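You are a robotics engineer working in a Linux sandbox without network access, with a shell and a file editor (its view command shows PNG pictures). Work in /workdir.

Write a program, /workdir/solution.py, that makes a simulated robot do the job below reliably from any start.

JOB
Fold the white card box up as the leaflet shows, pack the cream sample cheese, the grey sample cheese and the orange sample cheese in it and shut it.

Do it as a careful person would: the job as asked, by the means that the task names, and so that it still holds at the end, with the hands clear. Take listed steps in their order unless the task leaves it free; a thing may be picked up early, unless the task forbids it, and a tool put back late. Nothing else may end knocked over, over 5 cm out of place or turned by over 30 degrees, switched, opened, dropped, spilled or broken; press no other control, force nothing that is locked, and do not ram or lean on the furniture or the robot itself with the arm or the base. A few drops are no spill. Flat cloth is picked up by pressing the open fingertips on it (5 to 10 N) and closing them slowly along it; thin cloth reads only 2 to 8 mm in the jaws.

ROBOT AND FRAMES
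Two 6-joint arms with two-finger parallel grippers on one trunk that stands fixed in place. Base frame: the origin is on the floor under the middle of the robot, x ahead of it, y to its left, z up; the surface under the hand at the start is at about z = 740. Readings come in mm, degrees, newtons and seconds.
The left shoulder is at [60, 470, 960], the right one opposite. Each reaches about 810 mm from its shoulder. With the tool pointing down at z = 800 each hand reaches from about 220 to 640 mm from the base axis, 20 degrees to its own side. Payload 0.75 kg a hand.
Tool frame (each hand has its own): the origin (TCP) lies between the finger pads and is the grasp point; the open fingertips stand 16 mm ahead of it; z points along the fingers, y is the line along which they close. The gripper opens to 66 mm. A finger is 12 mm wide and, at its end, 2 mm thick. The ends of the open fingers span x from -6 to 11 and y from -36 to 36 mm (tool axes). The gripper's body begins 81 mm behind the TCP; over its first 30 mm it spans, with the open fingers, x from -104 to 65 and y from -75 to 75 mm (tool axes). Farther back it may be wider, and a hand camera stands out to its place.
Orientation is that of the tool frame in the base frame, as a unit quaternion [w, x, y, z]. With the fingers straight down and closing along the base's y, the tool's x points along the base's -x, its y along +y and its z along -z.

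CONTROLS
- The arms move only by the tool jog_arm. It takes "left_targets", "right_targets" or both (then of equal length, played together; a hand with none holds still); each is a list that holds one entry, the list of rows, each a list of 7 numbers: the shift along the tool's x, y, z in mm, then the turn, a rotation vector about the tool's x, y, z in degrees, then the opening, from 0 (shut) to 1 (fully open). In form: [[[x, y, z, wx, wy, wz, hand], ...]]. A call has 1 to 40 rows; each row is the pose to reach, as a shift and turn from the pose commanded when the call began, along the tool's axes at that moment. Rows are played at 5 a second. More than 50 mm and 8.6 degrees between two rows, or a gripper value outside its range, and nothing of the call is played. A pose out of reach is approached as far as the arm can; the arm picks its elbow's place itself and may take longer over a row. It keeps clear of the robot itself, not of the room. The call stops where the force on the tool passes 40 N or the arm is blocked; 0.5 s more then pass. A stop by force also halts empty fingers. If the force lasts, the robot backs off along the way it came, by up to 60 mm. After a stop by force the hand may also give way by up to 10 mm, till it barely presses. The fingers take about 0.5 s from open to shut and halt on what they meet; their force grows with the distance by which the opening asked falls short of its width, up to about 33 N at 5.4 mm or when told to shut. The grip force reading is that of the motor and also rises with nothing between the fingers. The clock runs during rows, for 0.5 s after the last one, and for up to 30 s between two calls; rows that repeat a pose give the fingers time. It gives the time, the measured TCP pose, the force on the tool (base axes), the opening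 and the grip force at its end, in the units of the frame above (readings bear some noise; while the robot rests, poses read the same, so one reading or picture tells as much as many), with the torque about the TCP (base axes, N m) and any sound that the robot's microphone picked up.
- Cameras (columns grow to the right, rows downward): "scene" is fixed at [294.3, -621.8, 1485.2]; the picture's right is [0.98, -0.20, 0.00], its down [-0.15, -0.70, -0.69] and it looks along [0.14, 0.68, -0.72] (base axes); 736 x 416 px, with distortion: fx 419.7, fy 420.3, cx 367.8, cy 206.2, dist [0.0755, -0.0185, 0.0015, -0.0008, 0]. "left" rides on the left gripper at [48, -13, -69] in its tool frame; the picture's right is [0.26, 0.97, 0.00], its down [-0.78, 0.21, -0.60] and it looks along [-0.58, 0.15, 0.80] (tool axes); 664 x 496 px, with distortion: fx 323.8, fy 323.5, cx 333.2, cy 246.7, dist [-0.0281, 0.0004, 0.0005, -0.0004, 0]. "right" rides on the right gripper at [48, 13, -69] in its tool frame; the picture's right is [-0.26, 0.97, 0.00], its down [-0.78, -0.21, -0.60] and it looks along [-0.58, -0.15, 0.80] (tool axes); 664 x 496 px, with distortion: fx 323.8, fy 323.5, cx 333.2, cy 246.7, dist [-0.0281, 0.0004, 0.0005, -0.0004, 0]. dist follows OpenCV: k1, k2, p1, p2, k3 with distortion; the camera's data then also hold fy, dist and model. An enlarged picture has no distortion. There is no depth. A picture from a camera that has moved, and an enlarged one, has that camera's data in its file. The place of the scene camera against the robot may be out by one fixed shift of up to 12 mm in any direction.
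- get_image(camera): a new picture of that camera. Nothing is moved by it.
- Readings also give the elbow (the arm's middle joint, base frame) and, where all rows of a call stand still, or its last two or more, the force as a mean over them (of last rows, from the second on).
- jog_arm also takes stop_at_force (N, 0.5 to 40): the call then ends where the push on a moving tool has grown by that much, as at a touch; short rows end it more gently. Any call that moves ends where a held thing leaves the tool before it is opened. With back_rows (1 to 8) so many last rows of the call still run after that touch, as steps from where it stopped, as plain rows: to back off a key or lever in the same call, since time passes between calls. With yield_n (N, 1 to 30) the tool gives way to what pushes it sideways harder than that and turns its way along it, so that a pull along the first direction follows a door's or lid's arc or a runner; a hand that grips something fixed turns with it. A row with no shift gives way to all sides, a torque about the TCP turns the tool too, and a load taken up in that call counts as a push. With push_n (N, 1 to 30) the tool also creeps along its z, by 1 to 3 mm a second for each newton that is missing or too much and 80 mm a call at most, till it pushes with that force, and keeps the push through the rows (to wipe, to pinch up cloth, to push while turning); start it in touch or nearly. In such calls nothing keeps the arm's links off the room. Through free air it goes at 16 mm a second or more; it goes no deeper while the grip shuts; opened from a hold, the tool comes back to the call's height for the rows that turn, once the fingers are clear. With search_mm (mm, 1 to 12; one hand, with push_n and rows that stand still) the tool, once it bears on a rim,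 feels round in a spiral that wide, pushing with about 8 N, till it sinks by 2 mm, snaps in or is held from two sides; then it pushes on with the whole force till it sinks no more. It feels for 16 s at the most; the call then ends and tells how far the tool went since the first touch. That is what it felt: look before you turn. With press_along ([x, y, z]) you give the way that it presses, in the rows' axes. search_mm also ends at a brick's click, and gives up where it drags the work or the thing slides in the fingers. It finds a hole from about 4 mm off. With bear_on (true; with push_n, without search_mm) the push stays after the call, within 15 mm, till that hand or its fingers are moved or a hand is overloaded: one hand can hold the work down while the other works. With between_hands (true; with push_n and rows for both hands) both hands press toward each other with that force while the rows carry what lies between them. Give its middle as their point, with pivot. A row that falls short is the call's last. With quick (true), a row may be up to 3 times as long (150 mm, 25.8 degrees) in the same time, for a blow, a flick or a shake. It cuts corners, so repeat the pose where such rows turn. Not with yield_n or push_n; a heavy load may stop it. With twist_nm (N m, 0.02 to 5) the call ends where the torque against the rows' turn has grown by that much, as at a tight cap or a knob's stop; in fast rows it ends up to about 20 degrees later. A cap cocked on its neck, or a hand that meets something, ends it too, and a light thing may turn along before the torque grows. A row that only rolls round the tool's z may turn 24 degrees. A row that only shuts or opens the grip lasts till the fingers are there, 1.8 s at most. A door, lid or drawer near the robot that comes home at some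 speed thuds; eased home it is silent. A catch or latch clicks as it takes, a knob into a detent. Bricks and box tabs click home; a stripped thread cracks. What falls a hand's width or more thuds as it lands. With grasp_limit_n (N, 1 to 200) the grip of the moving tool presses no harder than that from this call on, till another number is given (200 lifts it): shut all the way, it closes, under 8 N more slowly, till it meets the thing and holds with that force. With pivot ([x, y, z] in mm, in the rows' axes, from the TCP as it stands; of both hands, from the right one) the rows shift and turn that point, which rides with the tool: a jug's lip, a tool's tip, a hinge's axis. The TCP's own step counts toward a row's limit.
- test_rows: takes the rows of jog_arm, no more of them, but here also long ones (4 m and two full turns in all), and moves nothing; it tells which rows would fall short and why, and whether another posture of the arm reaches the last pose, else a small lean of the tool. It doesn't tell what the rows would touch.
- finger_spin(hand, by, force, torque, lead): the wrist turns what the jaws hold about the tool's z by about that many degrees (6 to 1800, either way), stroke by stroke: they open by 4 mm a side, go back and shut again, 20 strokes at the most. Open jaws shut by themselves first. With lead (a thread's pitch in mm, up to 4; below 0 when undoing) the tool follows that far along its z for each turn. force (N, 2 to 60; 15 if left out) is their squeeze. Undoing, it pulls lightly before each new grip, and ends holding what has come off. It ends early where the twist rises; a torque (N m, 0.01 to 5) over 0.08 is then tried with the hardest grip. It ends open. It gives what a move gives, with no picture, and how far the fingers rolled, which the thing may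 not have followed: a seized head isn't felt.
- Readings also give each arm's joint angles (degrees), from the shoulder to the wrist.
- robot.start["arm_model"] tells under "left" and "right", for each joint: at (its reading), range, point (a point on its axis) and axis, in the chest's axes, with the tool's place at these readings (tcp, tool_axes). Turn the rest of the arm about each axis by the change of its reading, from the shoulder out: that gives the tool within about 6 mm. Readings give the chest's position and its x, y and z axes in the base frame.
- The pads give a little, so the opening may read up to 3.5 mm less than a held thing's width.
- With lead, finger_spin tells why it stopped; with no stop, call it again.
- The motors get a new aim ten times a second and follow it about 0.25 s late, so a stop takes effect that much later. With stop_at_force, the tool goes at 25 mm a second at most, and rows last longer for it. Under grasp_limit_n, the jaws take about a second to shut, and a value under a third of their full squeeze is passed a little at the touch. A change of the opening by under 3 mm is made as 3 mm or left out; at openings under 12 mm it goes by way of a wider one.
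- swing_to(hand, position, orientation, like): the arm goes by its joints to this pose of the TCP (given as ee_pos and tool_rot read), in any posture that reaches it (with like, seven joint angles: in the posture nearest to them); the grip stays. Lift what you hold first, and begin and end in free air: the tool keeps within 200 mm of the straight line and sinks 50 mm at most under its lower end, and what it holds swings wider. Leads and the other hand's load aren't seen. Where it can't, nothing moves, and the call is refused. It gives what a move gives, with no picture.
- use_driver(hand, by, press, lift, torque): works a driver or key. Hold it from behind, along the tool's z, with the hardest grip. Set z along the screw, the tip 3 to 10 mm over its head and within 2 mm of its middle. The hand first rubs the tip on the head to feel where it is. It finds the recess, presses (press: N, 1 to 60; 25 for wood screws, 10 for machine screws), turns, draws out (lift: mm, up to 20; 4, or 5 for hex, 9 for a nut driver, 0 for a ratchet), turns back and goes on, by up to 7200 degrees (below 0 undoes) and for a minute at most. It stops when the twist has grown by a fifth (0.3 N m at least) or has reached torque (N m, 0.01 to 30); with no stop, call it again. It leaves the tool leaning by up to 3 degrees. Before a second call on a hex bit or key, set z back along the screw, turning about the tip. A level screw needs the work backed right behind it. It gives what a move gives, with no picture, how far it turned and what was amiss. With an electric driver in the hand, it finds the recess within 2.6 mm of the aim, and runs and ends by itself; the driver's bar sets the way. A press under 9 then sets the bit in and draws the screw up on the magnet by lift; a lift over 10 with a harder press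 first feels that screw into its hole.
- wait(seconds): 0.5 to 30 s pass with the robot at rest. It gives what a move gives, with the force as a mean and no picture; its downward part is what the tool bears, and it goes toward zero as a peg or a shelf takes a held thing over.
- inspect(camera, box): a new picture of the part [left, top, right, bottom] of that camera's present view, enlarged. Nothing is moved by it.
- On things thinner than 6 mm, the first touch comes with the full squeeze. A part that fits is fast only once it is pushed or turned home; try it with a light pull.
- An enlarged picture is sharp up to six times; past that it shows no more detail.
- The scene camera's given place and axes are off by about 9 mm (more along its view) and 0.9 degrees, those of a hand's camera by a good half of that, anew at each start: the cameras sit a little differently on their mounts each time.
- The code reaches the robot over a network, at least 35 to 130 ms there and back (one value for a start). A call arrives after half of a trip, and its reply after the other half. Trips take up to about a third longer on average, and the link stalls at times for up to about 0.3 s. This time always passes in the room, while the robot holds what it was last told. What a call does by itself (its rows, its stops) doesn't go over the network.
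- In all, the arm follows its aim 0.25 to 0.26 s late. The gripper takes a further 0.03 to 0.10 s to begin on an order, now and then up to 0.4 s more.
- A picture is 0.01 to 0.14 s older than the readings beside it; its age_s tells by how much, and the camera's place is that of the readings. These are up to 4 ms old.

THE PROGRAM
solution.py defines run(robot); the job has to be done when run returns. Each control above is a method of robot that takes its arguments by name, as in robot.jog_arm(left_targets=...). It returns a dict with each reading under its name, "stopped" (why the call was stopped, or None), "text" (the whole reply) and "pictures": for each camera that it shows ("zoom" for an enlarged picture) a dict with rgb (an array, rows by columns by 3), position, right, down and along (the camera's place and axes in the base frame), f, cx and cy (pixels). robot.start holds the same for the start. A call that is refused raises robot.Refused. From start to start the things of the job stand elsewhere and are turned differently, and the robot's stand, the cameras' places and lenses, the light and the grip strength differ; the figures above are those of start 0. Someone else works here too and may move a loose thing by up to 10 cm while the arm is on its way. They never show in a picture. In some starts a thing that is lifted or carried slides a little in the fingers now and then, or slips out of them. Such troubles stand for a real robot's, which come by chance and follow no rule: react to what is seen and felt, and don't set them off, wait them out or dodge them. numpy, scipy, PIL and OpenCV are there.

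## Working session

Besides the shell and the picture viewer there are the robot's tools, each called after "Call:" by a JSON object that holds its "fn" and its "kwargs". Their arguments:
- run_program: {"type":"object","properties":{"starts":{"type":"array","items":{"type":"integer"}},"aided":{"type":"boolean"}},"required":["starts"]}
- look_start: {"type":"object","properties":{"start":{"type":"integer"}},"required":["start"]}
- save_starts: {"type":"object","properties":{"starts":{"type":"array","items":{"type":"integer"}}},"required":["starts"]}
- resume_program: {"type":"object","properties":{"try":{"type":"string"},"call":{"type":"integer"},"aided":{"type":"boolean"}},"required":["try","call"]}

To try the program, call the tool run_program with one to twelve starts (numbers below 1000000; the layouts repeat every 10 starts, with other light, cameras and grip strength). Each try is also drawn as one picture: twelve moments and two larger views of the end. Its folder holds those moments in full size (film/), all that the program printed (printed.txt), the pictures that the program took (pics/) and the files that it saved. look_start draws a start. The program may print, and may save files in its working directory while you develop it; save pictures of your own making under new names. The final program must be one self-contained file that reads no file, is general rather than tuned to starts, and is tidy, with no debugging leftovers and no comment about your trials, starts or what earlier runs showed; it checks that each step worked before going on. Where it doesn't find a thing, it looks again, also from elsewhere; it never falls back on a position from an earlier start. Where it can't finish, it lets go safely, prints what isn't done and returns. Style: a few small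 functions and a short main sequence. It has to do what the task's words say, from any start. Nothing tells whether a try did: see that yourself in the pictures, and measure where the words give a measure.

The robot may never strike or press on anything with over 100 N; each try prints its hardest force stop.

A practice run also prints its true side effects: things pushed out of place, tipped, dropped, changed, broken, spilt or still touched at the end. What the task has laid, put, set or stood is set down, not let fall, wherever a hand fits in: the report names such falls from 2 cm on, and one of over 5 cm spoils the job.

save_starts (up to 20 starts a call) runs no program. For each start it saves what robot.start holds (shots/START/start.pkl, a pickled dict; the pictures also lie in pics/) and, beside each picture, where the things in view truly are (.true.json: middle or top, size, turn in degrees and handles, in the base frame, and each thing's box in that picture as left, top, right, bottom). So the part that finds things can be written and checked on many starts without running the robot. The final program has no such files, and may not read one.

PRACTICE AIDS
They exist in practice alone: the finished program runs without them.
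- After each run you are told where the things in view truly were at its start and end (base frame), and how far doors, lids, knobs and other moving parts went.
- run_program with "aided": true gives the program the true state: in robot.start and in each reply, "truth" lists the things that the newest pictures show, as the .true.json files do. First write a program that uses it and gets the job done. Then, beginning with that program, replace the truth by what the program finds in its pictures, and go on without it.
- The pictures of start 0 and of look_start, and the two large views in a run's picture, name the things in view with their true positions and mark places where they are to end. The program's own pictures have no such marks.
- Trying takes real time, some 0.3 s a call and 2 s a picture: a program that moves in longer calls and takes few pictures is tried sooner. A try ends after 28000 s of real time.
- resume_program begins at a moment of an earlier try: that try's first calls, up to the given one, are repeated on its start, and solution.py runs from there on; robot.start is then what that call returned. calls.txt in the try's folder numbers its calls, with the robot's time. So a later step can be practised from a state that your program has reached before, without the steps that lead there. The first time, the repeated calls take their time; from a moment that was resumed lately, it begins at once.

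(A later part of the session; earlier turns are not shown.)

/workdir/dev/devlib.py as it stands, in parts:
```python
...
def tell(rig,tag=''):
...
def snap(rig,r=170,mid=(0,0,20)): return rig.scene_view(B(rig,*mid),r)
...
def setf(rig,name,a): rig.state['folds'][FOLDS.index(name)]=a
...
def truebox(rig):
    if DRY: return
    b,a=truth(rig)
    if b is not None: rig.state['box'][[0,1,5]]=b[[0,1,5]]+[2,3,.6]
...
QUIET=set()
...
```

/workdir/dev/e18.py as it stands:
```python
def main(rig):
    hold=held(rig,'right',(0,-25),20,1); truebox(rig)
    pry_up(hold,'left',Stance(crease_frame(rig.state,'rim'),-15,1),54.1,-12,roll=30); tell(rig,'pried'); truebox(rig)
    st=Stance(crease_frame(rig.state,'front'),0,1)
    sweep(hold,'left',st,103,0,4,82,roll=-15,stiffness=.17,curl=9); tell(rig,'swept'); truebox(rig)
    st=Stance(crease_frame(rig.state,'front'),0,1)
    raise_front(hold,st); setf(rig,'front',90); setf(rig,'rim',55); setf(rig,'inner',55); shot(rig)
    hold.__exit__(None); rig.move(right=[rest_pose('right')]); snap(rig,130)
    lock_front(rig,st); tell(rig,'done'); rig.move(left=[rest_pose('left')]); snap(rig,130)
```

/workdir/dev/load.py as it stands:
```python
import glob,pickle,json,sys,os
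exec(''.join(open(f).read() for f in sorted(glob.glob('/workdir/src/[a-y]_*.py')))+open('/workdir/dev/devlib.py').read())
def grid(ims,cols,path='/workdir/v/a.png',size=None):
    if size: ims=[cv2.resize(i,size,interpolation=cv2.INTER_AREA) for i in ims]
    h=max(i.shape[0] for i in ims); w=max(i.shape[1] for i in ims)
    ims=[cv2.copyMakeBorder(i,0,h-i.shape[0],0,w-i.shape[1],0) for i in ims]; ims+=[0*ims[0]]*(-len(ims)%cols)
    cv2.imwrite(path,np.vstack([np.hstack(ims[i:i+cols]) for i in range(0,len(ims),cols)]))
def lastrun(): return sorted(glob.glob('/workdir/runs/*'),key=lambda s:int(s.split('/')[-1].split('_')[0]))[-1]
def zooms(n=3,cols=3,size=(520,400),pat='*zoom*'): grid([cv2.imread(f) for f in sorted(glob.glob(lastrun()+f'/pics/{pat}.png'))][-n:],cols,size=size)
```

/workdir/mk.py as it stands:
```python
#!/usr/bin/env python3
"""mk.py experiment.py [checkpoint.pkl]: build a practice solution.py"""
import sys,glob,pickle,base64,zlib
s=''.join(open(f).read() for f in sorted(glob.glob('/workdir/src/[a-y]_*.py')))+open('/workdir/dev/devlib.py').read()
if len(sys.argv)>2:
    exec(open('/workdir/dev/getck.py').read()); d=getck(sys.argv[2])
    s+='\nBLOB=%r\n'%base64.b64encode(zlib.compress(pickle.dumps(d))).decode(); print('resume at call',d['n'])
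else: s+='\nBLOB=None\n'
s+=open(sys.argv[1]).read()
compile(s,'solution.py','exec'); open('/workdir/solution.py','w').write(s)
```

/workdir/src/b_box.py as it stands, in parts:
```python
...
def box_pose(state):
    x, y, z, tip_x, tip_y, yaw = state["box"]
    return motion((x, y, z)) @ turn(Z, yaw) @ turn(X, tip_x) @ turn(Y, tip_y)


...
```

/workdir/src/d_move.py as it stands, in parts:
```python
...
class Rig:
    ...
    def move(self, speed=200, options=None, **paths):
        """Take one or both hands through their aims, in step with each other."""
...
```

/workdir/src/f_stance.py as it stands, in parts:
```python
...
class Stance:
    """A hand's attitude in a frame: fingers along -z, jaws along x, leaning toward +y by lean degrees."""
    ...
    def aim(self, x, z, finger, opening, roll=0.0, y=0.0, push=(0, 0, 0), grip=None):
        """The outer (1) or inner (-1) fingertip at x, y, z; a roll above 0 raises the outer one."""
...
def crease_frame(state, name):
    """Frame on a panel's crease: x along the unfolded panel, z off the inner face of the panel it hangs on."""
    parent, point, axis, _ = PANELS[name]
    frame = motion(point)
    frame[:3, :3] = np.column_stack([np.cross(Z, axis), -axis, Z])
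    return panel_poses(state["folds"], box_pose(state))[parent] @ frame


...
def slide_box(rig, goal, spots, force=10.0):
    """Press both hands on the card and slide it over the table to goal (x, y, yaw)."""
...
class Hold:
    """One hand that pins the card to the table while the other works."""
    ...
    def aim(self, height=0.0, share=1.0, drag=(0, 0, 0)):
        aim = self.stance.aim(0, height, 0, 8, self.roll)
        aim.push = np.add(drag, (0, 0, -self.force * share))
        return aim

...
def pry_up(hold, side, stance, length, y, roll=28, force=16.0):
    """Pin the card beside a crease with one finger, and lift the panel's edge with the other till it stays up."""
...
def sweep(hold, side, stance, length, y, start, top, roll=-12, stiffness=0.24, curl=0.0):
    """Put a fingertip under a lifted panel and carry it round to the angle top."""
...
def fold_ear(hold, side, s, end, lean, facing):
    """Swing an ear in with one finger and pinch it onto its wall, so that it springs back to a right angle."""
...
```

```bash
cd /workdir; cat dev/chk.py dev/ck dev/getck.py; cat src/e_calib.py; ls start0/pics runs/028_start0 runs/028_start0/pics
```

```text
#!/usr/bin/env python3
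"""chk.py experiment.py [ck.pkl]: dry run with clearance checks; shot(rig) draws."""
exec(open('/workdir/dev/load.py').read()); exec(open('/workdir/dev/body.py').read())
from scipy.spatial import ConvexHull
SHOTS=[]
def hulls(side,pose,opening):
    out=[]
    for lo,hi in (((-20,-75,-100),(20,75,-68)),((-38,-22,-130),(20,22,-80)),((-62,-10,-125),(-38,10,-105)),((20,-22,-92),(60,22,-68)),((-30,-28,-225),(25,28,-130))):
        out.append(apply(pose,_box(lo,hi,999)))
    out.append(apply(pose@motion((-88,0,-110),(0,27,0)),_box((-23,-25,-14),(23,25,14),999)))
    for f in fingers(opening):
        out.append(apply(pose,f[f[:,2]>-35])); out.append(apply(pose,f[f[:,2]<-31]))
    q=inverse(side,pose)
    if q is not None:
        a=arm_pts(side,q); out+=[a[:len(_FA)],a[len(_FA):]]
    return out
def draw(state,hands,tag='',views=((-90,0),(180,0),(180,89.9)),scale=1.15,size=(430,380),mid=None):
    tris=[]
    for side,(pose,op) in hands.items():
        for P in hulls(side,pose,op):
            for s in ConvexHull(P,qhull_options='QJ').simplices: tris.append((P[s],(200,120,60) if side=='left' else (60,90,210)))
    for name,m in panel_poses(state['folds'],box_pose(state)).items():
        o=np.array(PANELS[name][3],float); o=apply(m,np.c_[o,np.zeros(len(o))]); c=o.mean(0)
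        col=(235,235,235) if name in('floor','lid') else (150,230,230) if 'ear' in str(name) else (170,225,170) if isinstance(name,tuple) else (220,190,230)
        for a,b in zip(o,np.roll(o,-1,0)): tris.append((np.array([a,b,c]),col))
    ims=[]; mid=apply(box_pose(state),(0,0,70) if mid is None else mid)
    for az,el in views:
        az,el=np.radians([az,el]); e=np.array([np.cos(az)*np.cos(el),np.sin(az)*np.cos(el),np.sin(el)]); r=unit(np.cross(Z,e)); u=np.cross(e,r)
        W,H=size; im=np.full((H,W,3),255,np.uint8); zb=np.full((H,W),-1e9)
        pr=lambda P: np.c_[W/2+(P-mid)@r*scale,H/2-(P-mid)@u*scale,(P-mid)@e]
        for T,col in tris:
            p=pr(T); n=np.cross(T[1]-T[0],T[2]-T[0]); 
            if np.linalg.norm(n)<1e-3: continue
            n=unit(n); sh=.55+.45*abs(n@unit(e+.5*u+.3*r))
            lo=np.clip(np.floor(p[:,:2].min(0))-1,0,(W,H)).astype(int); hi=np.clip(np.ceil(p[:,:2].max(0))+2,0,(W,H)).astype(int)
            if (hi<=lo).any(): continue
            m=np.zeros((hi[1]-lo[1],hi[0]-lo[0]),np.uint8); cv2.fillConvexPoly(m,np.round((p[:,:2]-lo)*16).astype(np.int32),1,8,4)
            yy,xx=np.nonzero(m); yy+=lo[1]; xx+=lo[0]
            if abs(n@e)>.03: co=np.linalg.solve(np.c_[p[:,:2],np.ones(3)],p[:,2]); z=np.clip(co[0]*xx+co[1]*yy+co[2],p[:,2].min(),p[:,2].max())
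            else: z=np.full(len(xx),p[:,2].max()); sh=.3
            k=z>zb[yy,xx]; zb[yy[k],xx[k]]=z[k]; im[yy[k],xx[k]]=np.array(col)*sh
        if el<.01: y=int(pr(np.array([[0,0,740.]]))[0,1]); cv2.line(im,(0,y+1),(W,y+1),(60,140,190),1)
        cv2.putText(im,f'{tag} az{np.degrees(az):.0f}',(3,12),0,.4,(0,0,0)); ims.append(im)
    return ims
def panel_gaps(state,P):
    """least distance from points to each panel's faces"""
    out={}
    for name,m in panel_poses(state['folds'],box_pose(state)).items():
        L=apply(np.linalg.inv(m),P); hull=cv2.convexHull(np.float32(PANELS[name][3]))[:,0]
        d=np.max([(L[:,:2]-a)@unit([b[1]-a[1],a[0]-b[0]]) for a,b in zip(hull,np.roll(hull,-1,0))],0)
        out[name]=(np.hypot(np.maximum(d,0),np.maximum(abs(L[:,2])-0,0))-1.5).min()
    return out
class Fake:
    Refused=Exception
    def __init__(s): s.start={'t':0}
    def wait(s,**k): return RIG.reading
def shot(rig,tag='',**k): SHOTS.extend(draw(rig.state,{h:(rig.goal(h),rig.hands[h].row[6]) for h in SIDES},tag,**k))
TR={}; STAT={}
def _aims(self,side,track):
    TR[side]=track; h=self.hands[side]; h.row=track[-1]; self.reading[side+'_gripper_width']=60; return track
def _play(self,aims,**kw):
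    global RIG; RIG=self
    n=len(next(iter(aims.values()))); self.reading['t']+=n/5+.6; self.robot.n+=1+(n-1)//40
    for i in range(n):
        parts={}
        for h in SIDES:
            row=TR[h][i] if h in aims else self.hands[h].row; e=self.state[h+' arm']
            parts[h]=hand_parts(h,motion(e[6:])@forward(h,row[:6]+e[:6]),row[6])
            if h in aims:
                for k,v in (('stand',stand_gap(parts[h])),('table',min(parts[h][k][:,2].min() for k in('body','arm'))-740),('q4',abs(row[4])),('q5',175-abs(row[5])),('q3',175-abs(row[3])),('q1',90-row[1])):
                    STAT[h[0]+k]=min(STAT.get(h[0]+k,1e9),v)
        STAT['hh']=min(STAT.get('hh',1e9),gap(*parts.values()))
def tell(rig,tag=''):
    s=f'{tag:12s} t={rig.reading["t"]:.0f} '+' '.join(f'{k}={v:.0f}' for k,v in STAT.items() if v<30); STAT.clear()
    for h in SIDES:
        for k,P in hand_parts(h,rig.goal(h),rig.hands[h].row[6]).items():
            g={short(n) if not isinstance(n,str) else n:v for n,v in panel_gaps(rig.state,P).items() if v<6}
            if g: s+=f' |{h[0]}.{k} '+','.join(f'{n}:{v:.0f}' for n,v in g.items())
    print(s)
Rig.commands=_aims; Rig.play=_play
def snap(*a,**k): pass
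def checkpoint(*a): pass
def relocate(*a,**k): pass
DRY=True
if __name__=='__main__':
    BLOB=None
    if len(sys.argv)>2:
        exec(open('/workdir/dev/getck.py').read()); d=getck(sys.argv[2]); BLOB=base64.b64encode(zlib.compress(pickle.dumps(d)))
    exec(open(sys.argv[1]).read())
    try: run(Fake())
    except Failed as e: print('FAILED',e)
    if SHOTS: grid(SHOTS,3)
#!/bin/bash
python3 /workdir/dev/chk.py "$@" | sed 's/|[lr].f. [a-z+,:0-9-]*//g' | grep "=.*=\|FAIL\||"
import pickle,glob
def getck(spec):
    """'runs/x/ck.pkl' or 'RUN:CALL'"""
    if spec.endswith('.pkl'): d=pickle.load(open(spec,'rb'))
    else:
        r,n=spec.split(':'); f=open(glob.glob(f'/workdir/runs/{int(r):03d}_*')[0]+'/log.pkl','rb'); L={}
        try:
            while 1: k,v=pickle.load(f); L[k]=v
        except EOFError: pass
        n=int(n); d=pickle.loads(L[max(k for k in L if k<=n)]); d['n']=n
        if n not in L and max(L)>n: d['state']=pickle.loads(L[min(k for k in L if k>n)])['state']
    d['scene0'].pop('rgb',None); return d

# ---------------------------------------------------------------- finding the box, calibrating on it

OUTWARD = {"left": 1, "right": -1}
BOX_LOOSE = [30, 30, 0, 0, 0, 10]
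ARM_SPREAD = [1.5, 1.5, 1.5, 2.5, 2, 2.5, 1.5, 1.5, 1.5]
CAMERA_SPREAD = [6, 6, 6, 0.6, 0.6, 0.6, 0.4]


def leaning(side, point, lean=0.0, sway=0.0, roll=0.0):
    """Fingertips at point, leaning away from the shoulder, swayed sideways and rolled about the fingers."""
    away = np.subtract(point, SHOULDER[side])
    m = turn(Z, np.degrees(np.arctan2(away[1], away[0]))) @ turn(Y, -lean) @ turn(X, sway) @ turn(Z, -roll)
    return Aim(np.asarray(point, float), -m[:3, 2], m[:3, 1])


def rest_pose(side):
    return leaning(side, (300, OUTWARD[side] * 480, 990))


def survey_poses(rig, side):
    """Varied postures from which the wrist camera sees the blank."""
    s, poses = OUTWARD[side], []
    for x, y, height, lean, sway, roll in ((-60, 60, 170, 15, 0, 0), (-40, 60, 100, 10, 20, 60),
                                           (-80, 40, 130, 35, -20, 70), (-20, 80, 90, 5, -20, 0),
                                           (-60, 40, 110, 35, 15, -40), (0, 90, 150, 10, -10, -70),
                                           (-90, 60, 90, 0, 20, -50)):
        point = np.array([rig.state["box"][0] + x, rig.state["box"][1] - 50 + s * (y + 30), TABLE_Z + height])
        for _ in range(30):
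            pose = leaning(side, point, lean, s * sway, -s * roll)
            if inverse(side, motion(15 * unit(point - SHOULDER[side])) @ pose.pose) is not None:
                poses.append(pose)
                break
            point = point + 10 * unit((SHOULDER[side] - point) * [1, 1, 0])
    return poses


def calibrate(rig):
    for side in SIDES:
        rig.swing(side, rest_pose(side).pose)
    scene = rig.view("scene")
    state = search_box(rig.state, scene, 180, 36)
    state, _ = fit(state, [scene], {"box": BOX_LOOSE, "scene": CAMERA_SPREAD}, reaches=(6, 4, 2.5, 2.5))
    rig.state, prior = state, dict(first_state(), box=state["box"])
    views = [rig.scene_view(apply(box_pose(state), (0, -70, 0)), 260)]
    spread = {"box": BOX_LOOSE, "scene": CAMERA_SPREAD}
    for side in SIDES:
        spread.update({side: CAMERA_SPREAD, side + " arm": ARM_SPREAD})
        for i, pose in enumerate(survey_poses(rig, side)):
            rig.move(**{side: [pose]})
            view = rig.view(side)
            if i == 0:
                alone = search_wrist(rig.state, view)
                alone, _ = fit(alone, [view], {side: [30, 30, 30, 5, 5, 5]})
                rig.state = adopt(rig.state, alone, view)
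            views.append(view)
            rig.state, _ = fit(rig.state, views, spread, prior, reaches=(14, 7, 4, 2.5))
            print(side, agreement(rig.state, [view]), rig.joints(side) - rig.hands[side].row[:6])
        rig.move(**{side: [rest_pose(side)]})
    return views


def adopt(state, alone, view):
    return dict(state, **{view.name: alone[view.name]})

runs/028_start0:
calls.txt
film
film.png
log.pkl
pics
printed.txt
solution.py

runs/028_start0/pics:
152_zoom.json
152_zoom.png

start0/pics:
000_left.json
000_left.png
000_right.json
000_right.png
000_scene.json
000_scene.png
```

View /workdir/runs/028_start0/pics/152_zoom.png

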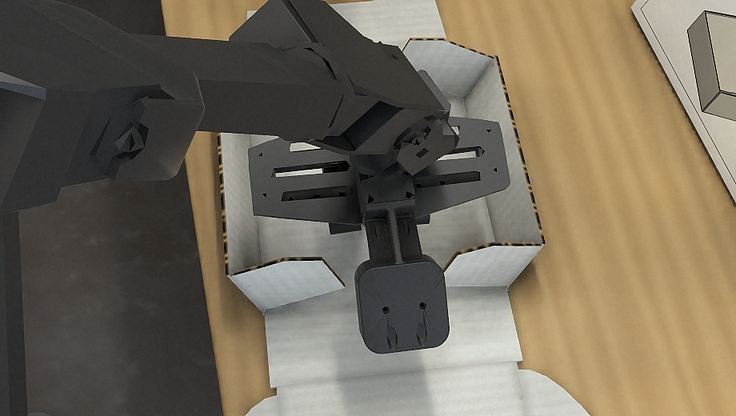

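```bash
cd /workdir; tail -8 runs/028_start0/calls.txt; cat src/c_vision.py
```

```text
114 199.2 s jog_arm
115 200.6 s jog_arm
116 202.2 s jog_arm
117 203.7 s jog_arm
118 205.7 s jog_arm
119 207.3 s jog_arm
120 207.4 s inspect
121 209.3 s jog_arm

# ---------------------------------------------------------------- cameras and model fitting
# A state holds the box pose, the fold angles and the errors of the robot's own figures:
# per arm six joint offsets and a shoulder shift, per camera a shift, a turn and a focal error.

TABLE_Z = 740.0


def first_state():
    state = {"box": np.array([420, 0, TABLE_Z + HALF_CARD, 0, 0, 0]), "folds": np.zeros(len(FOLDS))}
    state.update({side + " arm": np.zeros(9) for side in SIDES})
    state.update({name: np.zeros(7) for name in (*SIDES, "scene")})
    return state


def arm_error(state, side, q):
    """The motion that takes the tool from where it is read to where it is."""
    error = state[side + " arm"]
    return motion(error[6:]) @ forward(side, q + error[:6]) @ np.linalg.inv(forward(side, q))


class View:
    """One picture, with its camera and the edge images that the fits use."""

    def __init__(self, name, picture, q=None):
        self.name, self.q, self.lens = name, q, picture
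        self.pose = np.eye(4)
        self.pose[:3] = np.column_stack([picture[k] for k in ("right", "down", "along", "position")])
        self.rgb = picture["rgb"].astype(np.float32)
        self.white = np.log(self.rgb[..., 2] + 20)
        self.wood = np.log(self.rgb[..., 0] + 20) - self.white
        smooth = cv2.GaussianBlur(self.rgb, (0, 0), 1)
        dark = smooth.max(2) < 0.42 * np.percentile(smooth[..., 2], 95)
        dark = cv2.morphologyEx(dark.astype(np.uint8), cv2.MORPH_OPEN, np.ones((9, 9)))
        self.clear = np.zeros(dark.shape, np.float32)
        self.clear[4:-4, 4:-4] = 1 - cv2.dilate(dark, np.ones((9, 9)))[4:-4, 4:-4]

    def camera(self, state):
        pose = self.pose @ motion(state[self.name][:3], state[self.name][3:6])
        return pose if self.q is None else arm_error(state, self.name, self.q) @ pose

    def project(self, state, points):
        p = apply(np.linalg.inv(self.camera(state)), points)
        x, y = (np.clip(p[..., i] / np.maximum(p[..., 2], 1), -2, 2) for i in (0, 1))
        k1, k2, p1, p2, k3 = self.lens.get("dist", np.zeros(5))
        r = np.minimum(x * x + y * y, 3)
        s = 1 + r * (k1 + r * (k2 + r * k3)) + state[self.name][6] / 100
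        x, y = x * s + 2 * p1 * x * y + p2 * (r + 2 * x * x), y * s + p1 * (r + 2 * y * y) + 2 * p2 * x * y
        return np.stack([self.lens["cx"] + self.lens["f"] * x,
                         self.lens["cy"] + self.lens.get("fy", self.lens["f"]) * y], -1)

    def edges(self, state):
        """The model's visible border points, with their pixels and their outward normals in the picture."""
        points, normals, panels = visible_edges(state, self.camera(state)[:3, 3])
        at, out, along = (self.project(state, on_panels(state, p, panels))
                          for p in (points, points + normals, points + np.cross(Z, normals)))
        across = unit_rows((along - at) @ [[0, 1], [-1, 0]])
        return points, panels, at, across * np.sign(((out - at) * across).sum(1))[:, None]

    def drop(self, image, blur, pixels, normals):
        """How steeply an image falls along the normals at these pixels."""
        smooth = cv2.GaussianBlur(image, (0, 0), blur)
        slope = np.dstack([cv2.Sobel(smooth, -1, *d) * self.clear * blur / 8 for d in ((1, 0), (0, 1))])
        return -(sample(slope, pixels) * normals).sum(-1)

    def match(self, state, reach):
        """For each border point the card edge within reach pixels: points, panels, pixels, normals, found."""
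        points, panels, at, normals = self.edges(state)
        steps = np.arange(-reach, reach + 0.01, 0.25)
        pixels = at[:, None] + steps[:, None] * normals[:, None]
        drop = self.drop(self.white, max(0.8, reach / 8), pixels, normals[:, None])
        best = (np.minimum(drop, 0.1 + 0.1 * drop) * (1 - 0.5 * (steps / reach) ** 2)).argmax(1)
        index = np.arange(len(at))
        found = (drop[index, best] > 0.03) & (best > 0) & (best < len(steps) - 1)
        seen = sample(self.clear, at[:, None])[:, 0] > 0.9
        return [a[seen] for a in (points, panels, pixels[index, best] - 0.3 * normals, normals, found)]


def sample(image, pixels):
    return cv2.remap(image, np.float32(pixels), None, cv2.INTER_LINEAR)


def fit(state, views, spread, prior=None, reaches=(14, 9, 6, 4, 2.5, 2.5)):
    """Fit the entries of the state that have a spread to the card's edges; also gives their covariance."""
    prior = prior or state
    free = [(key, i, s) for key, sd in spread.items() for i, s in enumerate(sd) if s > 0]

    def moved(change):
        new = {key: value.copy() for key, value in state.items()}
        for (key, i, _), d in zip(free, change):
            new[key][i] += d
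        return new

    stiffness = np.diag([s ** -2.0 for _, _, s in free])
    for reach in reaches:
        blocks = []
        for view in views:
            *matches, found = view.match(state, reach)
            points, panels, pixels, normals = (a[found] for a in matches)
            world = on_panels(state, points, panels)

            def misfit(s, key=None):
                at = view.project(s, on_panels(s, points, panels) if key in ("box", "folds") else world)
                return ((at - pixels) * normals).sum(1)

            now = misfit(state)
            blocks.append(np.column_stack([now] + [
                (misfit(moved(d), key) - now) / 0.01 if key.split()[0] in ("box", "folds", view.name) else 0 * now
                for d, (key, _, _) in zip(np.eye(len(free)) * 0.01, free)]))
        misfits, slopes = np.vstack(blocks)[:, 0], np.vstack(blocks)[:, 1:]
        pull = stiffness @ [prior[key][i] - state[key][i] for key, i, _ in free]
        change = np.zeros(len(free))
        for _ in range(6):
            weight = 0.25 / (1 + ((misfits + slopes @ change) / (reach / 4)) ** 2)
            information = slopes.T @ (slopes * weight[:, None]) + stiffness
            change = np.linalg.solve(information, pull - slopes.T @ (weight * misfits))
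        state = moved(change)
    return state, np.linalg.inv(information)


def agreement(state, views, panels=None):
    """Share of the model's border points in clear view that lie on an edge, and how many those are."""
    hits = []
    for view in views:
        _, on, _, _, found = view.match(state, 2.5)
        hits += [f for f, i in zip(found, on) if panels is None or list(PANELS)[i] in panels]
    return (np.mean(hits) if hits else 0.0), int(np.sum(hits))


def outline_score(view, pixels, normals, blur):
    """How well each set of pixels follows a card edge against the wooden table."""
    white = view.drop(view.white, blur, pixels, normals)
    wood = view.drop(-view.wood, blur, pixels, normals)
    return np.clip(np.minimum(white, wood), 0, 0.06).sum(1)


def search_box(state, view, reach, swing):
    """Try places within reach mm and turns within swing degrees; gives the state that suits the picture best."""
    steps = np.arange(-reach, reach + 1, 6.0)
    shifts = np.array([(x, y, 0) for x in steps for y in steps])
    best = (-1, None)
    for yaw in np.arange(-swing, swing + 1, 3):
        trial = dict(state, box=state["box"] + [0, 0, 0, 0, 0, yaw])
        points, panels, _, normals = (a[::5] for a in view.edges(trial))
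        pixels = view.project(trial, on_panels(trial, points, panels) + shifts[:, None])
        score = outline_score(view, pixels, normals, max(1.5, view.lens["f"] / 330))
        if score.max() > best[0]:
            best = (score.max(), dict(trial, box=trial["box"] + np.r_[shifts[score.argmax()], 0, 0, 0]))
    return best[1]


def search_wrist(state, view):
    """Coarse turn of a wrist that brings the model onto the blank in its camera's picture."""
    steps = np.arange(-48, 49, 3.0)
    shifts = np.array([(x, y) for x in steps for y in steps])
    best = (-1, None)
    for roll in range(-6, 7, 2):
        trial = dict(state, **{view.name: state[view.name] + [0, 0, 0, 0, 0, roll, 0]})
        _, _, at, normals = view.edges(trial)
        score = outline_score(view, at[::2] + shifts[:, None], normals[::2], 3)
        if score.max() > best[0]:
            x, y = np.degrees(shifts[score.argmax()] / view.lens["f"]) * 0.85
            best = (score.max(), dict(state, **{view.name: trial[view.name] + [0, 0, 0, y, -x, 0, 0]}))
    return best[1]
```

```bash
cd /workdir; sed -i "s/Stance(crease_frame(rig.state,'rim'),-15,1)/Stance(crease_frame(rig.state,'rim'),-24,1)/" dev/e18.py; sed -i "s/^    hold=held(rig,'right',(0,-25),20,1); truebox(rig)/    rig.robot.n+=11; hold=held(rig,'right',(0,-25),20,1); truebox(rig)/" dev/e18.py; python3 dev/chk.py dev/e18.py 28:109
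```

```text
down         t=213  |l.f+ inner:1 |l.f- front:1 |r.f+ floor:1 |r.f- floor:1
squeeze      t=215  |l.f+ inner:-1 |l.f- inner:-0 |r.f+ floor:1 |r.f- floor:1
rolled       t=217 lq1=28 hh=27 |r.f+ floor:1 |r.f- floor:1
pried        t=219 lq1=29 hh=21 |r.f+ floor:1 |r.f- floor:1
  beyond     t=222  |l.f+ inner:5 |r.f+ floor:1 |r.f- floor:1
  top        t=226  |r.f+ floor:1 |r.f- floor:1
swept        t=228  |r.f+ floor:1 |r.f- floor:1
  45 20      t=232 ltable=23 |r.f+ floor:1 |r.f- floor:1
  60 25      t=233  |r.f+ floor:1 |r.f- floor:1
  75 32      t=234  |r.f+ floor:1 |r.f- floor:1
  88 42      t=235  |r.f+ floor:1 |r.f- floor:1
  92 65      t=236  |r.f+ floor:1 |r.f- floor:1
  92 90      t=237  |r.f+ floor:1 |r.f- floor:1
  92 110     t=238  |r.f+ floor:1 |r.f- floor:1
  125        t=245 hh=23 |l.f+ front:2 |l.f- inner:-1
  140        t=246  |l.f+ front:2 |l.f- inner:-1
  160        t=246  |l.f+ front:2 |l.f- inner:-1
  172        t=247  |l.f+ front:2 |l.f- rim:4,inner:-1
  pinch      t=249  |l.f+ front:-1,rim:2 |l.f- front:1,rim:-1,inner:-1
done         t=250 
```

```bash
cd /workdir; sed -i "s/rig.robot.n+=11/rig.robot.n+=10/" dev/e18.py; ./mk.py dev/e18.py 28:109
```

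```text
resume at call 109
```

Call:
{"fn": "resume_program", "kwargs": {"try": "028_start0", "call": 119, "aided": true}}

```text
start 0: the program ran to its end; ended at 256 s after 30 calls; force stops 0; side effects: none; picture: runs/029_start0/film.png
truly, at the start (base frame, mm): white card box middle [449.0, 17.0, 741.0], turned 172.0 degrees; cream sample cheese middle [337.0, 265.0, 759.0], turned 144.0 degrees; white card box inside top [448.0, 15.0, 743.0], turned 172.0 degrees; grey sample cheese middle [674.0, 209.0, 758.0], turned 148.0 degrees; orange sample cheese middle [491.0, 255.0, 757.0], turned -140.0 degrees; white card box right back ear middle [334.0, -74.0, 741.0], turned to 0.0 degrees (shut 90.0, open 0.0); white card box back wall middle [434.0, -89.0, 741.0], turned to -0.0 degrees (shut 90.0, open 0.0); white card box right side middle [348.0, 31.0, 741.0], turned to -0.0 degrees (shut 90.0, open 0.0); white card box right lid wing middle [330.0, -179.0, 741.0], turned to 0.0 degrees (shut 90.0, open 0.0); white card box lid middle [420.0, -189.0, 741.0], turned to 0.0 degrees (shut 90.0, open 0.0); white card box left back ear middle [534.0, -102.0, 741.0], turned to 0.0 degrees (shut 90.0, open 0.0); white card box inner wall middle [471.0, 177.0, 741.0], turned to 0.0 degrees (shut 90.0, open 0.0); white card box right front ear middle [363.0, 137.0, 741.0], turned to -0.0 degrees (shut 90.0, open 0.0); white card box left lid wing middle [510.0, -204.0, 741.0], turned to 0.0 degrees (shut 90.0, open 0.0); white card box wall top middle [467.0, 149.0, 741.0], turned to -0.0 degrees (shut 90.0, open 0.0); white card box left side middle [549.0, 3.0, 741.0], turned to -0.0 degrees (shut 90.0, open 0.0)
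truly, at the end (base frame, mm): white card box middle [403.0, -105.0, 741.0], turned 175.0 degrees; cream sample cheese middle [337.0, 265.0, 759.0], turned 144.0 degrees; white card box inside top [403.0, -107.0, 743.0], turned 175.0 degrees; grey sample cheese middle [674.0, 209.0, 758.0], turned 148.0 degrees; orange sample cheese middle [491.0, 255.0, 757.0], turned -140.0 degrees; white card box lid flap middle [379.0, -408.0, 742.0], turned to 0.0 degrees (shut 90.0, open 0.0); white card box right lid wing middle [295.0, -308.0, 742.0], turned to 0.2 degrees (shut 90.0, open 0.0); white card box lid middle [386.0, -312.0, 741.0], turned to -0.0 degrees (shut 90.0, open 0.0); white card box left lid wing middle [477.0, -322.0, 742.0], turned to 0.5 degrees (shut 90.0, open 0.0); white card box right back ear middle [337.0, -180.0, 774.0], turned to 85.5 degrees (shut 90.0, open 0.0); white card box back wall middle [394.0, -211.0, 741.0], turned to 0.0 degrees (shut 90.0, open 0.0); white card box left back ear middle [456.0, -193.0, 774.0], turned to 79.9 degrees (shut 90.0, open 0.0)
truly, parts that move: white card box right back ear turns from 90 (shut) to 0 (open) degrees: 0 at the start, -0.5 to 164 on the way, 85.5 at the end; white card box back wall turns from 90 (shut) to 0 (open) degrees: -0 at the start, -0 to 0.1 on the way, 0 at the end; white card box right side turns from 90 (shut) to 0 (open) degrees: -0 at the start, -0 to 82.5 on the way, 69.5 at the end; white card box right lid wing turns from 90 (shut) to 0 (open) degrees: 0 at the start, 0 to 0.2 on the way, 0.2 at the end; white card box lid turns from 90 (shut) to 0 (open) degrees: 0 at the start, -0.1 to 0 on the way, -0 at the end; white card box left back ear turns from 90 (shut) to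 0 (open) degrees: 0 at the start, -1.1 to 157.6 on the way, 79.9 at the end; white card box inner wall turns from 90 (shut) to 0 (open) degrees: 0 at the start, 0 to 22.7 on the way, 10.1 at the end; white card box right front ear turns from 90 (shut) to 0 (open) degrees: -0 at the start, -0.5 to 162.6 on the way, 87.1 at the end
  [122] down w=65.4 F=0.2 [-5.8  1.2] [59.5 -1.3] [402. -77.  -5.] be-=86 s-=66 fe+=79 be+=80 s+=66 fe-=87
  [123] squeeze w=59.2 F=6.7 [-4.9  1.4] [54.2 -1.1] [402. -77.  -5.] be-=86 s-=66 fe+=79 be+=80 s+=66 fe-=87
  [124] rolled w=54.1 F=9.3 [-3.4  2.2] [44.7 27. ] [402. -77.  -5.] inner=21 rim=15 fe+=79 be-=86 s-=69 be+=80 s+=66 fe-=88
[126] pried t=219 box [402 -77 741   0  -5] inner=4 be-=86 s-=65 fe+=79 be+=80 s+=66 fe-=87 |l e[-1  0 -1] F[  9 -14  -4] w66 |r e[-2  1  0] F[ 3  3 16] w8
[128]   beyond t=222 box [402 -78 741   0  -5]  |l e[ 1  1 -2] F[-2  1  8] w63 |r e[-2  0  0] F[ 3  3 15] w8
[129]   top t=226 box [402 -78 741   0  -5] inner=23 rim=51 front=45 |l e[4 2 0] F[-10  16   2] w37
[130] swept t=229 box [402 -78 741   0  -5] inner=8 front=18 rim=23 |l e[ 0 -1  1] F[ 0  0 -6] w26
[132]   45 20 t=233 box [402 -78 741   0  -5] inner=11 rim=33 front=39 |l e[ 2 -1  2] F[ 0  3 -6] w12
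[133]   60 25 t=234 box [402 -78 741   0  -5] front=53 |l e[2 0 1] F[ 0  3 -6] w12
[134]   75 32 t=235 box [402 -78 741   0  -5] front=71 |l e[ 1 -4  5] F[-7 10  4] w20
[135]   88 42 t=236 box [402 -78 741   0  -5] inner=16 rim=43 front=81 fe+=94 fe-=95 |l e[ 1 -5  4] F[-7 10  7] w35 |r e[-2  0 -1] F[ 0 -5 18] w8
[136]   92 65 t=237 box [402 -78 741   0  -5] rim=45 front=89 fe+=109 fe-=110 s-=67 s+=68 |l e[ 1 -4  6] F[-5  8  7] w42 |r e[-2  0  0] F[-1 -4 18] w8
[137]   92 90 t=238 box [402 -78 741   0  -5] rim=48 inner=19 front=97 fe+=124 fe-=126 s-=72 s+=73 |l e[ 0 -7  8] F[-5  6  9] w42
[138]   92 110 t=239 box [402 -78 741   0  -5] inner=21 fe+=128 fe-=130 s-=74 s+=75 |l e[ 1 -6 16] F[-12  13  19] w40 |r e[-2  0 -1] F[-3 -1 16] w8
[142]   125 t=246 box [403 -80 741   0  -5] rim=53 fe+=132 fe-=132 s-=76 |l e[ 2 -9 22] F[-11  14  21] w37
[143]   140 t=247 box [404 -81 741   0  -5]  |l e[  4 -12  28] F[-9 13 21] w31
[144]   160 t=248 box [404 -81 741   0  -5] rim=56 inner=19 fe+=135 fe-=136 |l e[  4 -16  35] F[-10  12  23] w23
[145]   172 t=249 box [404 -82 741   0  -5] rim=60 inner=14 |l e[  3 -18  37] F[  6 -12  23] w17
[146]   pinch t=250 box [405 -83 741   0  -5] rim=63 inner=10 |l e[  4 -19  37] F[  7 -13  16] w0
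[147] done t=252 box [ 403 -105  741    0   -5] rim=34 front=64 fe+=80 fe-=87 s+=69 s-=70 |l e[ 5  4 -2] F[ 0  1 -7] w30
```

```bash
cd /workdir; for r in runs/0*; do echo -n "$r: "; grep -oh "s[+-]=[0-9]*" $r/printed.txt 2>/dev/null | awk -F= '{if($2>60) printf "%s ", $0}' | cut -c1-300; echo; done | grep "=" ; ls dev
```

```text
runs/019_start0: s-=62 s-=74 s-=90 s-=117 s-=136 s-=69 s-=69 s-=69 
runs/021_start0: s-=131 s-=124 s-=73 s-=73 s-=73 s-=61 
runs/022_start0: s-=69 s-=74 s-=69 s-=63 
runs/026_start0: s+=136 s+=69 s+=69 s-=139 s+=69 s-=70 s+=69 s-=111 s+=69 s-=97 s+=69 s-=70 s+=69 s+=98 s-=70 s-=70 s+=82 s-=70 s+=69 
runs/027_start0: s+=136 s+=69 s+=69 s+=69 s+=69 s+=69 s+=69 s+=69 s-=138 s+=68 s-=69 s+=68 s-=82 s+=68 s-=69 s+=68 s-=70 s+=68 s-=69 s+=68 s-=69 s+=86 s+=69 s-=69 s+=72 s-=69 s-=69 s+=69 
runs/028_start0: s-=79 s+=68 s-=61 s-=71 s-=65 s+=76 s+=64 s+=68 s+=64 s-=82 s-=61 s-=68 s-=66 s+=75 s+=64 s+=70 s+=66 
runs/029_start0: s-=66 s+=66 s-=66 s+=66 s-=69 s+=66 s-=65 s+=66 s-=67 s+=68 s-=72 s+=73 s-=74 s+=75 s-=76 s+=69 s-=70 
body.py
chk.py
ck
devlib.py
e1.py
e10.py
e11.py
e12.py
e13.py
e14.py
e15.py
e16.py
e17.py
e18.py
e2.py
e3.py
e4.py
e5.py
e6.py
e7.py
e8.py
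e9.py
getck.py
kin.py
lib0.py
load.py
outline_fit.py
t1.py
t10.py
t11.py
t2.py
t3.py
t4.py
t5.py
t6.py
t7.py
t8.py
t9.py
vis0.py
```

View /workdir/runs/029_start0/film.png

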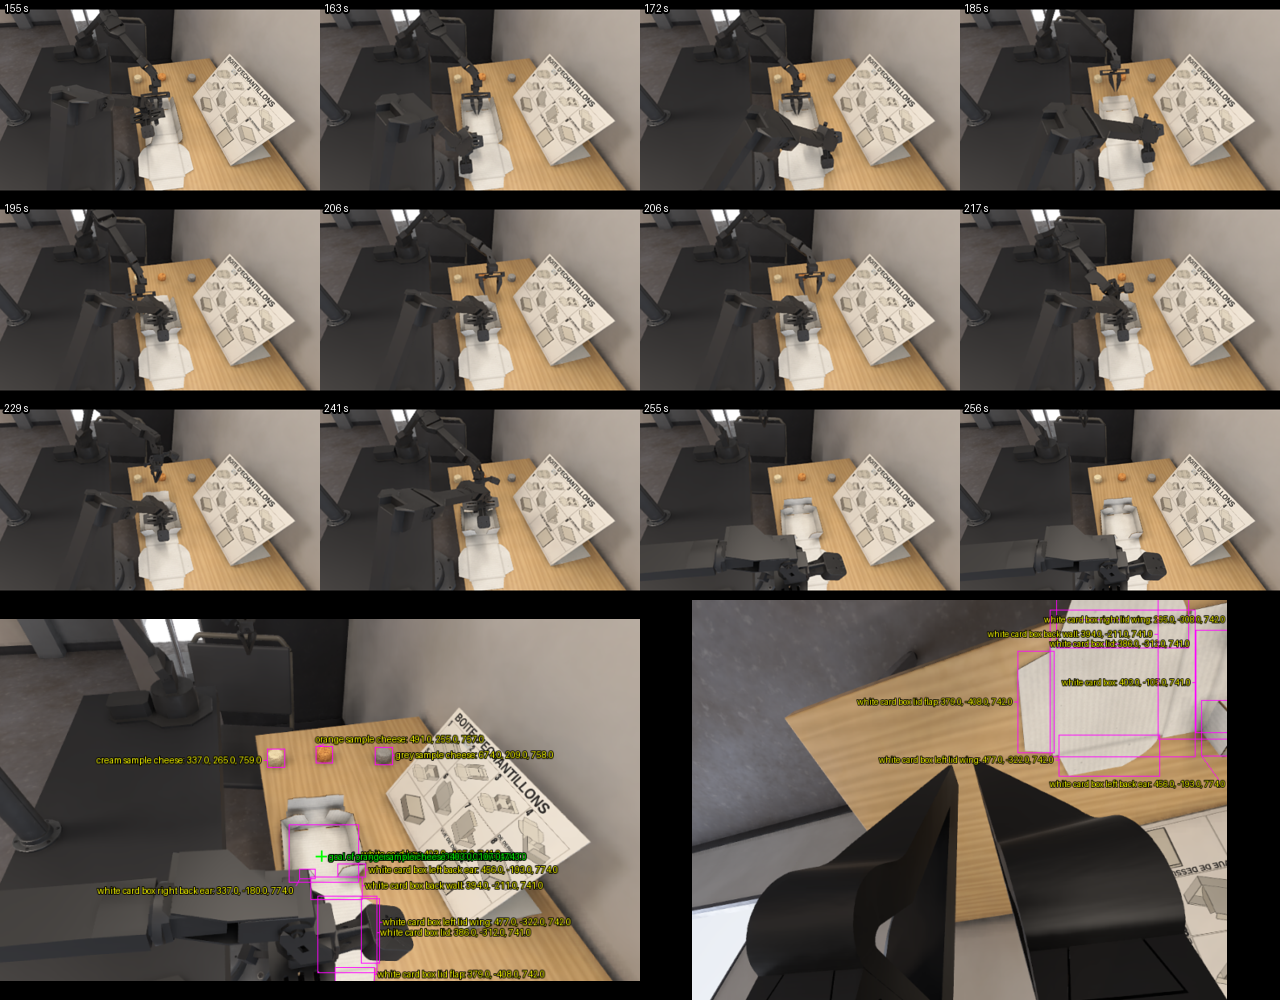

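```bash
cd /workdir; cat > dev/e19.py <<'EOF'
QUIET|={'beyond','down','squeeze'}
def main(rig):
    slide_box(rig,(400,-75,0),{'left':(0,110),'right':(0,-130)}); tell(rig,'slid'); truebox(rig)
    rig.move(right=[Stance(box_pose(rig.state),5,1).aim(0,90,0,8,0,-120)])
    with Hold(rig,'left',(0,45),35,-1) as hold:
        tell(rig,'hold'); truebox(rig)
        pry_up(hold,'right',Stance(crease_frame(rig.state,('side',1)),4,1),49.5,-50); truebox(rig)
        sweep(hold,'right',Stance(crease_frame(rig.state,('side',1)),30,1),49.5,-50,12,176); setf(rig,('side',1),88); tell(rig,'far up'); truebox(rig)
        pry_up(hold,'right',Stance(crease_frame(rig.state,('side',-1)),0,-1),49.5,50); truebox(rig)
        sweep(hold,'right',Stance(crease_frame(rig.state,('side',-1)),-8,-1),49.5,52,12,170); setf(rig,('side',-1),88); tell(rig,'near up'); truebox(rig)
        for s in (-1,1):
            fold_ear(hold,'right',s,-1,42,s); setf(rig,('back ear',s),90); tell(rig,'ear'); truebox(rig)
    rig.move(left=[Stance(box_pose(rig.state),-40,1).aim(0,90,0,8,0,130)])
    with Hold(rig,'right',(0,-25),20,1) as hold:
        tell(rig,'hold'); truebox(rig)
        for s in (-1,1):
            fold_ear(hold,'left',s,1,42,s); setf(rig,('front ear',s),90); tell(rig,'ear'); truebox(rig)
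        rig.move(left=[Stance(box_pose(rig.state),-15,1).aim(0,90,0,8,0,200)]); snap(rig)
EOF
dev/ck dev/e19.py 23:40; ./mk.py dev/e19.py 23:40
```

```text
slid         t=81 rq4=24
rolled       t=101 rq5=14  
  top        t=110 rq5=15   
rolled       t=120 rq5=27  
  top        t=128 rstand=19 rq4=26 rq5=14  
near up      t=131 rq5=20  
  60         t=135 rstand=26 rq4=23 rq5=25  
  60         t=163 lstand=26 lq4=25  
  swung      t=165 lq4=25  
  pinched    t=166 lq4=24    
ear          t=168 lq4=25  
resume at call 40
```

Call:
{"fn": "resume_program", "kwargs": {"try": "023_start0", "call": 40, "aided": true}}

```text
start 0: the program ran to its end; ended at 143 s after 38 calls; force stops 0; side effects: sample pack is still touched; picture: runs/030_start0/film.png
truly, at the start (base frame, mm): white card box middle [449.0, 17.0, 741.0], turned 172.0 degrees; cream sample cheese middle [337.0, 265.0, 759.0], turned 144.0 degrees; white card box inside top [448.0, 15.0, 743.0], turned 172.0 degrees; grey sample cheese middle [674.0, 209.0, 758.0], turned 148.0 degrees; orange sample cheese middle [491.0, 255.0, 757.0], turned -140.0 degrees; white card box right back ear middle [334.0, -74.0, 741.0], turned to 0.0 degrees (shut 90.0, open 0.0); white card box back wall middle [434.0, -89.0, 741.0], turned to -0.0 degrees (shut 90.0, open 0.0); white card box right side middle [348.0, 31.0, 741.0], turned to -0.0 degrees (shut 90.0, open 0.0); white card box right lid wing middle [330.0, -179.0, 741.0], turned to 0.0 degrees (shut 90.0, open 0.0); white card box lid middle [420.0, -189.0, 741.0], turned to 0.0 degrees (shut 90.0, open 0.0); white card box left back ear middle [534.0, -102.0, 741.0], turned to 0.0 degrees (shut 90.0, open 0.0); white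 card box inner wall middle [471.0, 177.0, 741.0], turned to 0.0 degrees (shut 90.0, open 0.0); white card box right front ear middle [363.0, 137.0, 741.0], turned to -0.0 degrees (shut 90.0, open 0.0); white card box left lid wing middle [510.0, -204.0, 741.0], turned to 0.0 degrees (shut 90.0, open 0.0); white card box wall top middle [467.0, 149.0, 741.0], turned to -0.0 degrees (shut 90.0, open 0.0); white card box left side middle [549.0, 3.0, 741.0], turned to -0.0 degrees (shut 90.0, open 0.0)
truly, at the end (base frame, mm): white card box middle [398.0, -77.0, 741.0], turned 173.0 degrees; cream sample cheese middle [337.0, 265.0, 759.0], turned 144.0 degrees; white card box inside top [398.0, -79.0, 743.0], turned 173.0 degrees; grey sample cheese middle [674.0, 209.0, 758.0], turned 148.0 degrees; orange sample cheese middle [491.0, 255.0, 757.0], turned -140.0 degrees; white card box left side middle [497.0, -90.0, 750.0], turned to 19.0 degrees (shut 90.0, open 0.0); white card box front wall middle [412.0, 28.0, 742.0], turned to 0.0 degrees (shut 90.0, open 0.0); white card box left back ear middle [484.0, -195.0, 749.0], turned to 0.1 degrees (shut 90.0, open 0.0); white card box wall top middle [415.0, 56.0, 742.0], turned to 0.7 degrees (shut 90.0, open 0.0); white card box inner wall middle [419.0, 83.0, 742.0], turned to -0.0 degrees (shut 90.0, open 0.0); white card box right side middle [298.0, -64.0, 742.0], turned to 0.1 degrees (shut 90.0, open 0.0); white card box right front ear middle [311.0, 42.0, 742.0], turned to 0.1 degrees (shut 90.0, open 0.0); white card box left front ear middle [511.0, 17.0, 750.0], turned to 0.0 degrees (shut 90.0, open 0.0); white card box back wall middle [385.0, -183.0, 742.0], turned to 0.1 degrees (shut 90.0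, open 0.0); white card box left lid wing middle [462.0, -297.0, 742.0], turned to 0.5 degrees (shut 90.0, open 0.0); white card box right back ear middle [285.0, -169.0, 742.0], turned to 0.2 degrees (shut 90.0, open 0.0)
truly, parts that move: white card box right back ear turns from 90 (shut) to 0 (open) degrees: 0 at the start, 0 to 0.2 on the way, 0.2 at the end; white card box back wall turns from 90 (shut) to 0 (open) degrees: -0 at the start, -0.1 to 0.2 on the way, 0.1 at the end; white card box right side turns from 90 (shut) to 0 (open) degrees: -0 at the start, -0 to 0.1 on the way, 0.1 at the end; white card box right lid wing turns from 90 (shut) to 0 (open) degrees: 0 at the start, 0 to 0.2 on the way, 0.2 at the end; white card box lid turns from 90 (shut) to 0 (open) degrees: 0 at the start, -0.1 to 0.1 on the way, -0.1 at the end; white card box left back ear turns from 90 (shut) to 0 (open) degrees: 0 at the start, 0 to 0.1 on the way, 0.1 at the end; white card box inner wall turns from 90 (shut) to 0 (open) degrees: 0 at the start, 0 to 0 on the way, -0 at the end; white card box right front ear turns from 90 (shut) to 0 (open) degrees: -0 at the start, -0 to 0.1 on the way, 0.1 at the end
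[44] slid t=82 box [403 -72 742   0  -2]  |l e[-1  0 -1] F[ 0  0 -5] w9 |r e[ 1 -2  3] F[-2 -1 -6] w8
[47] hold t=94 box [403 -73 741   0  -2]  |l e[-1  3 -1] F[-3  3 20] w9 |r e[1 1 0] F[-6 -5  1] w8
  [52] rolled w=33.5 F=0.1 [-11.3   2.8] [18.7 17.7] [403. -73.  -2.] 
  [57] rolled w=43.4 F=0.1 [-9.4  2.7] [29.4 22.2] [403. -74.  -3.] s+=7
  [62] rolled w=45.4 F=9.0 [-3.9  3.7] [36.5 24.3] [400. -75.  -5.] s+=37
  [67] rolled w=44.0 F=8.2 [-7.2  3.4] [32.1 23.2] [398. -76.  -6.] s+=45
  [72] rolled w=44.4 F=9.0 [-5.9  3.8] [33.8 23.7] [399. -77.  -7.] s+=42
  [77] rolled w=42.5 F=8.8 [-5.8  4.5] [32.  23.9] [399. -77.  -7.] s+=45
FAILED the edge of a panel could not be lifted
```

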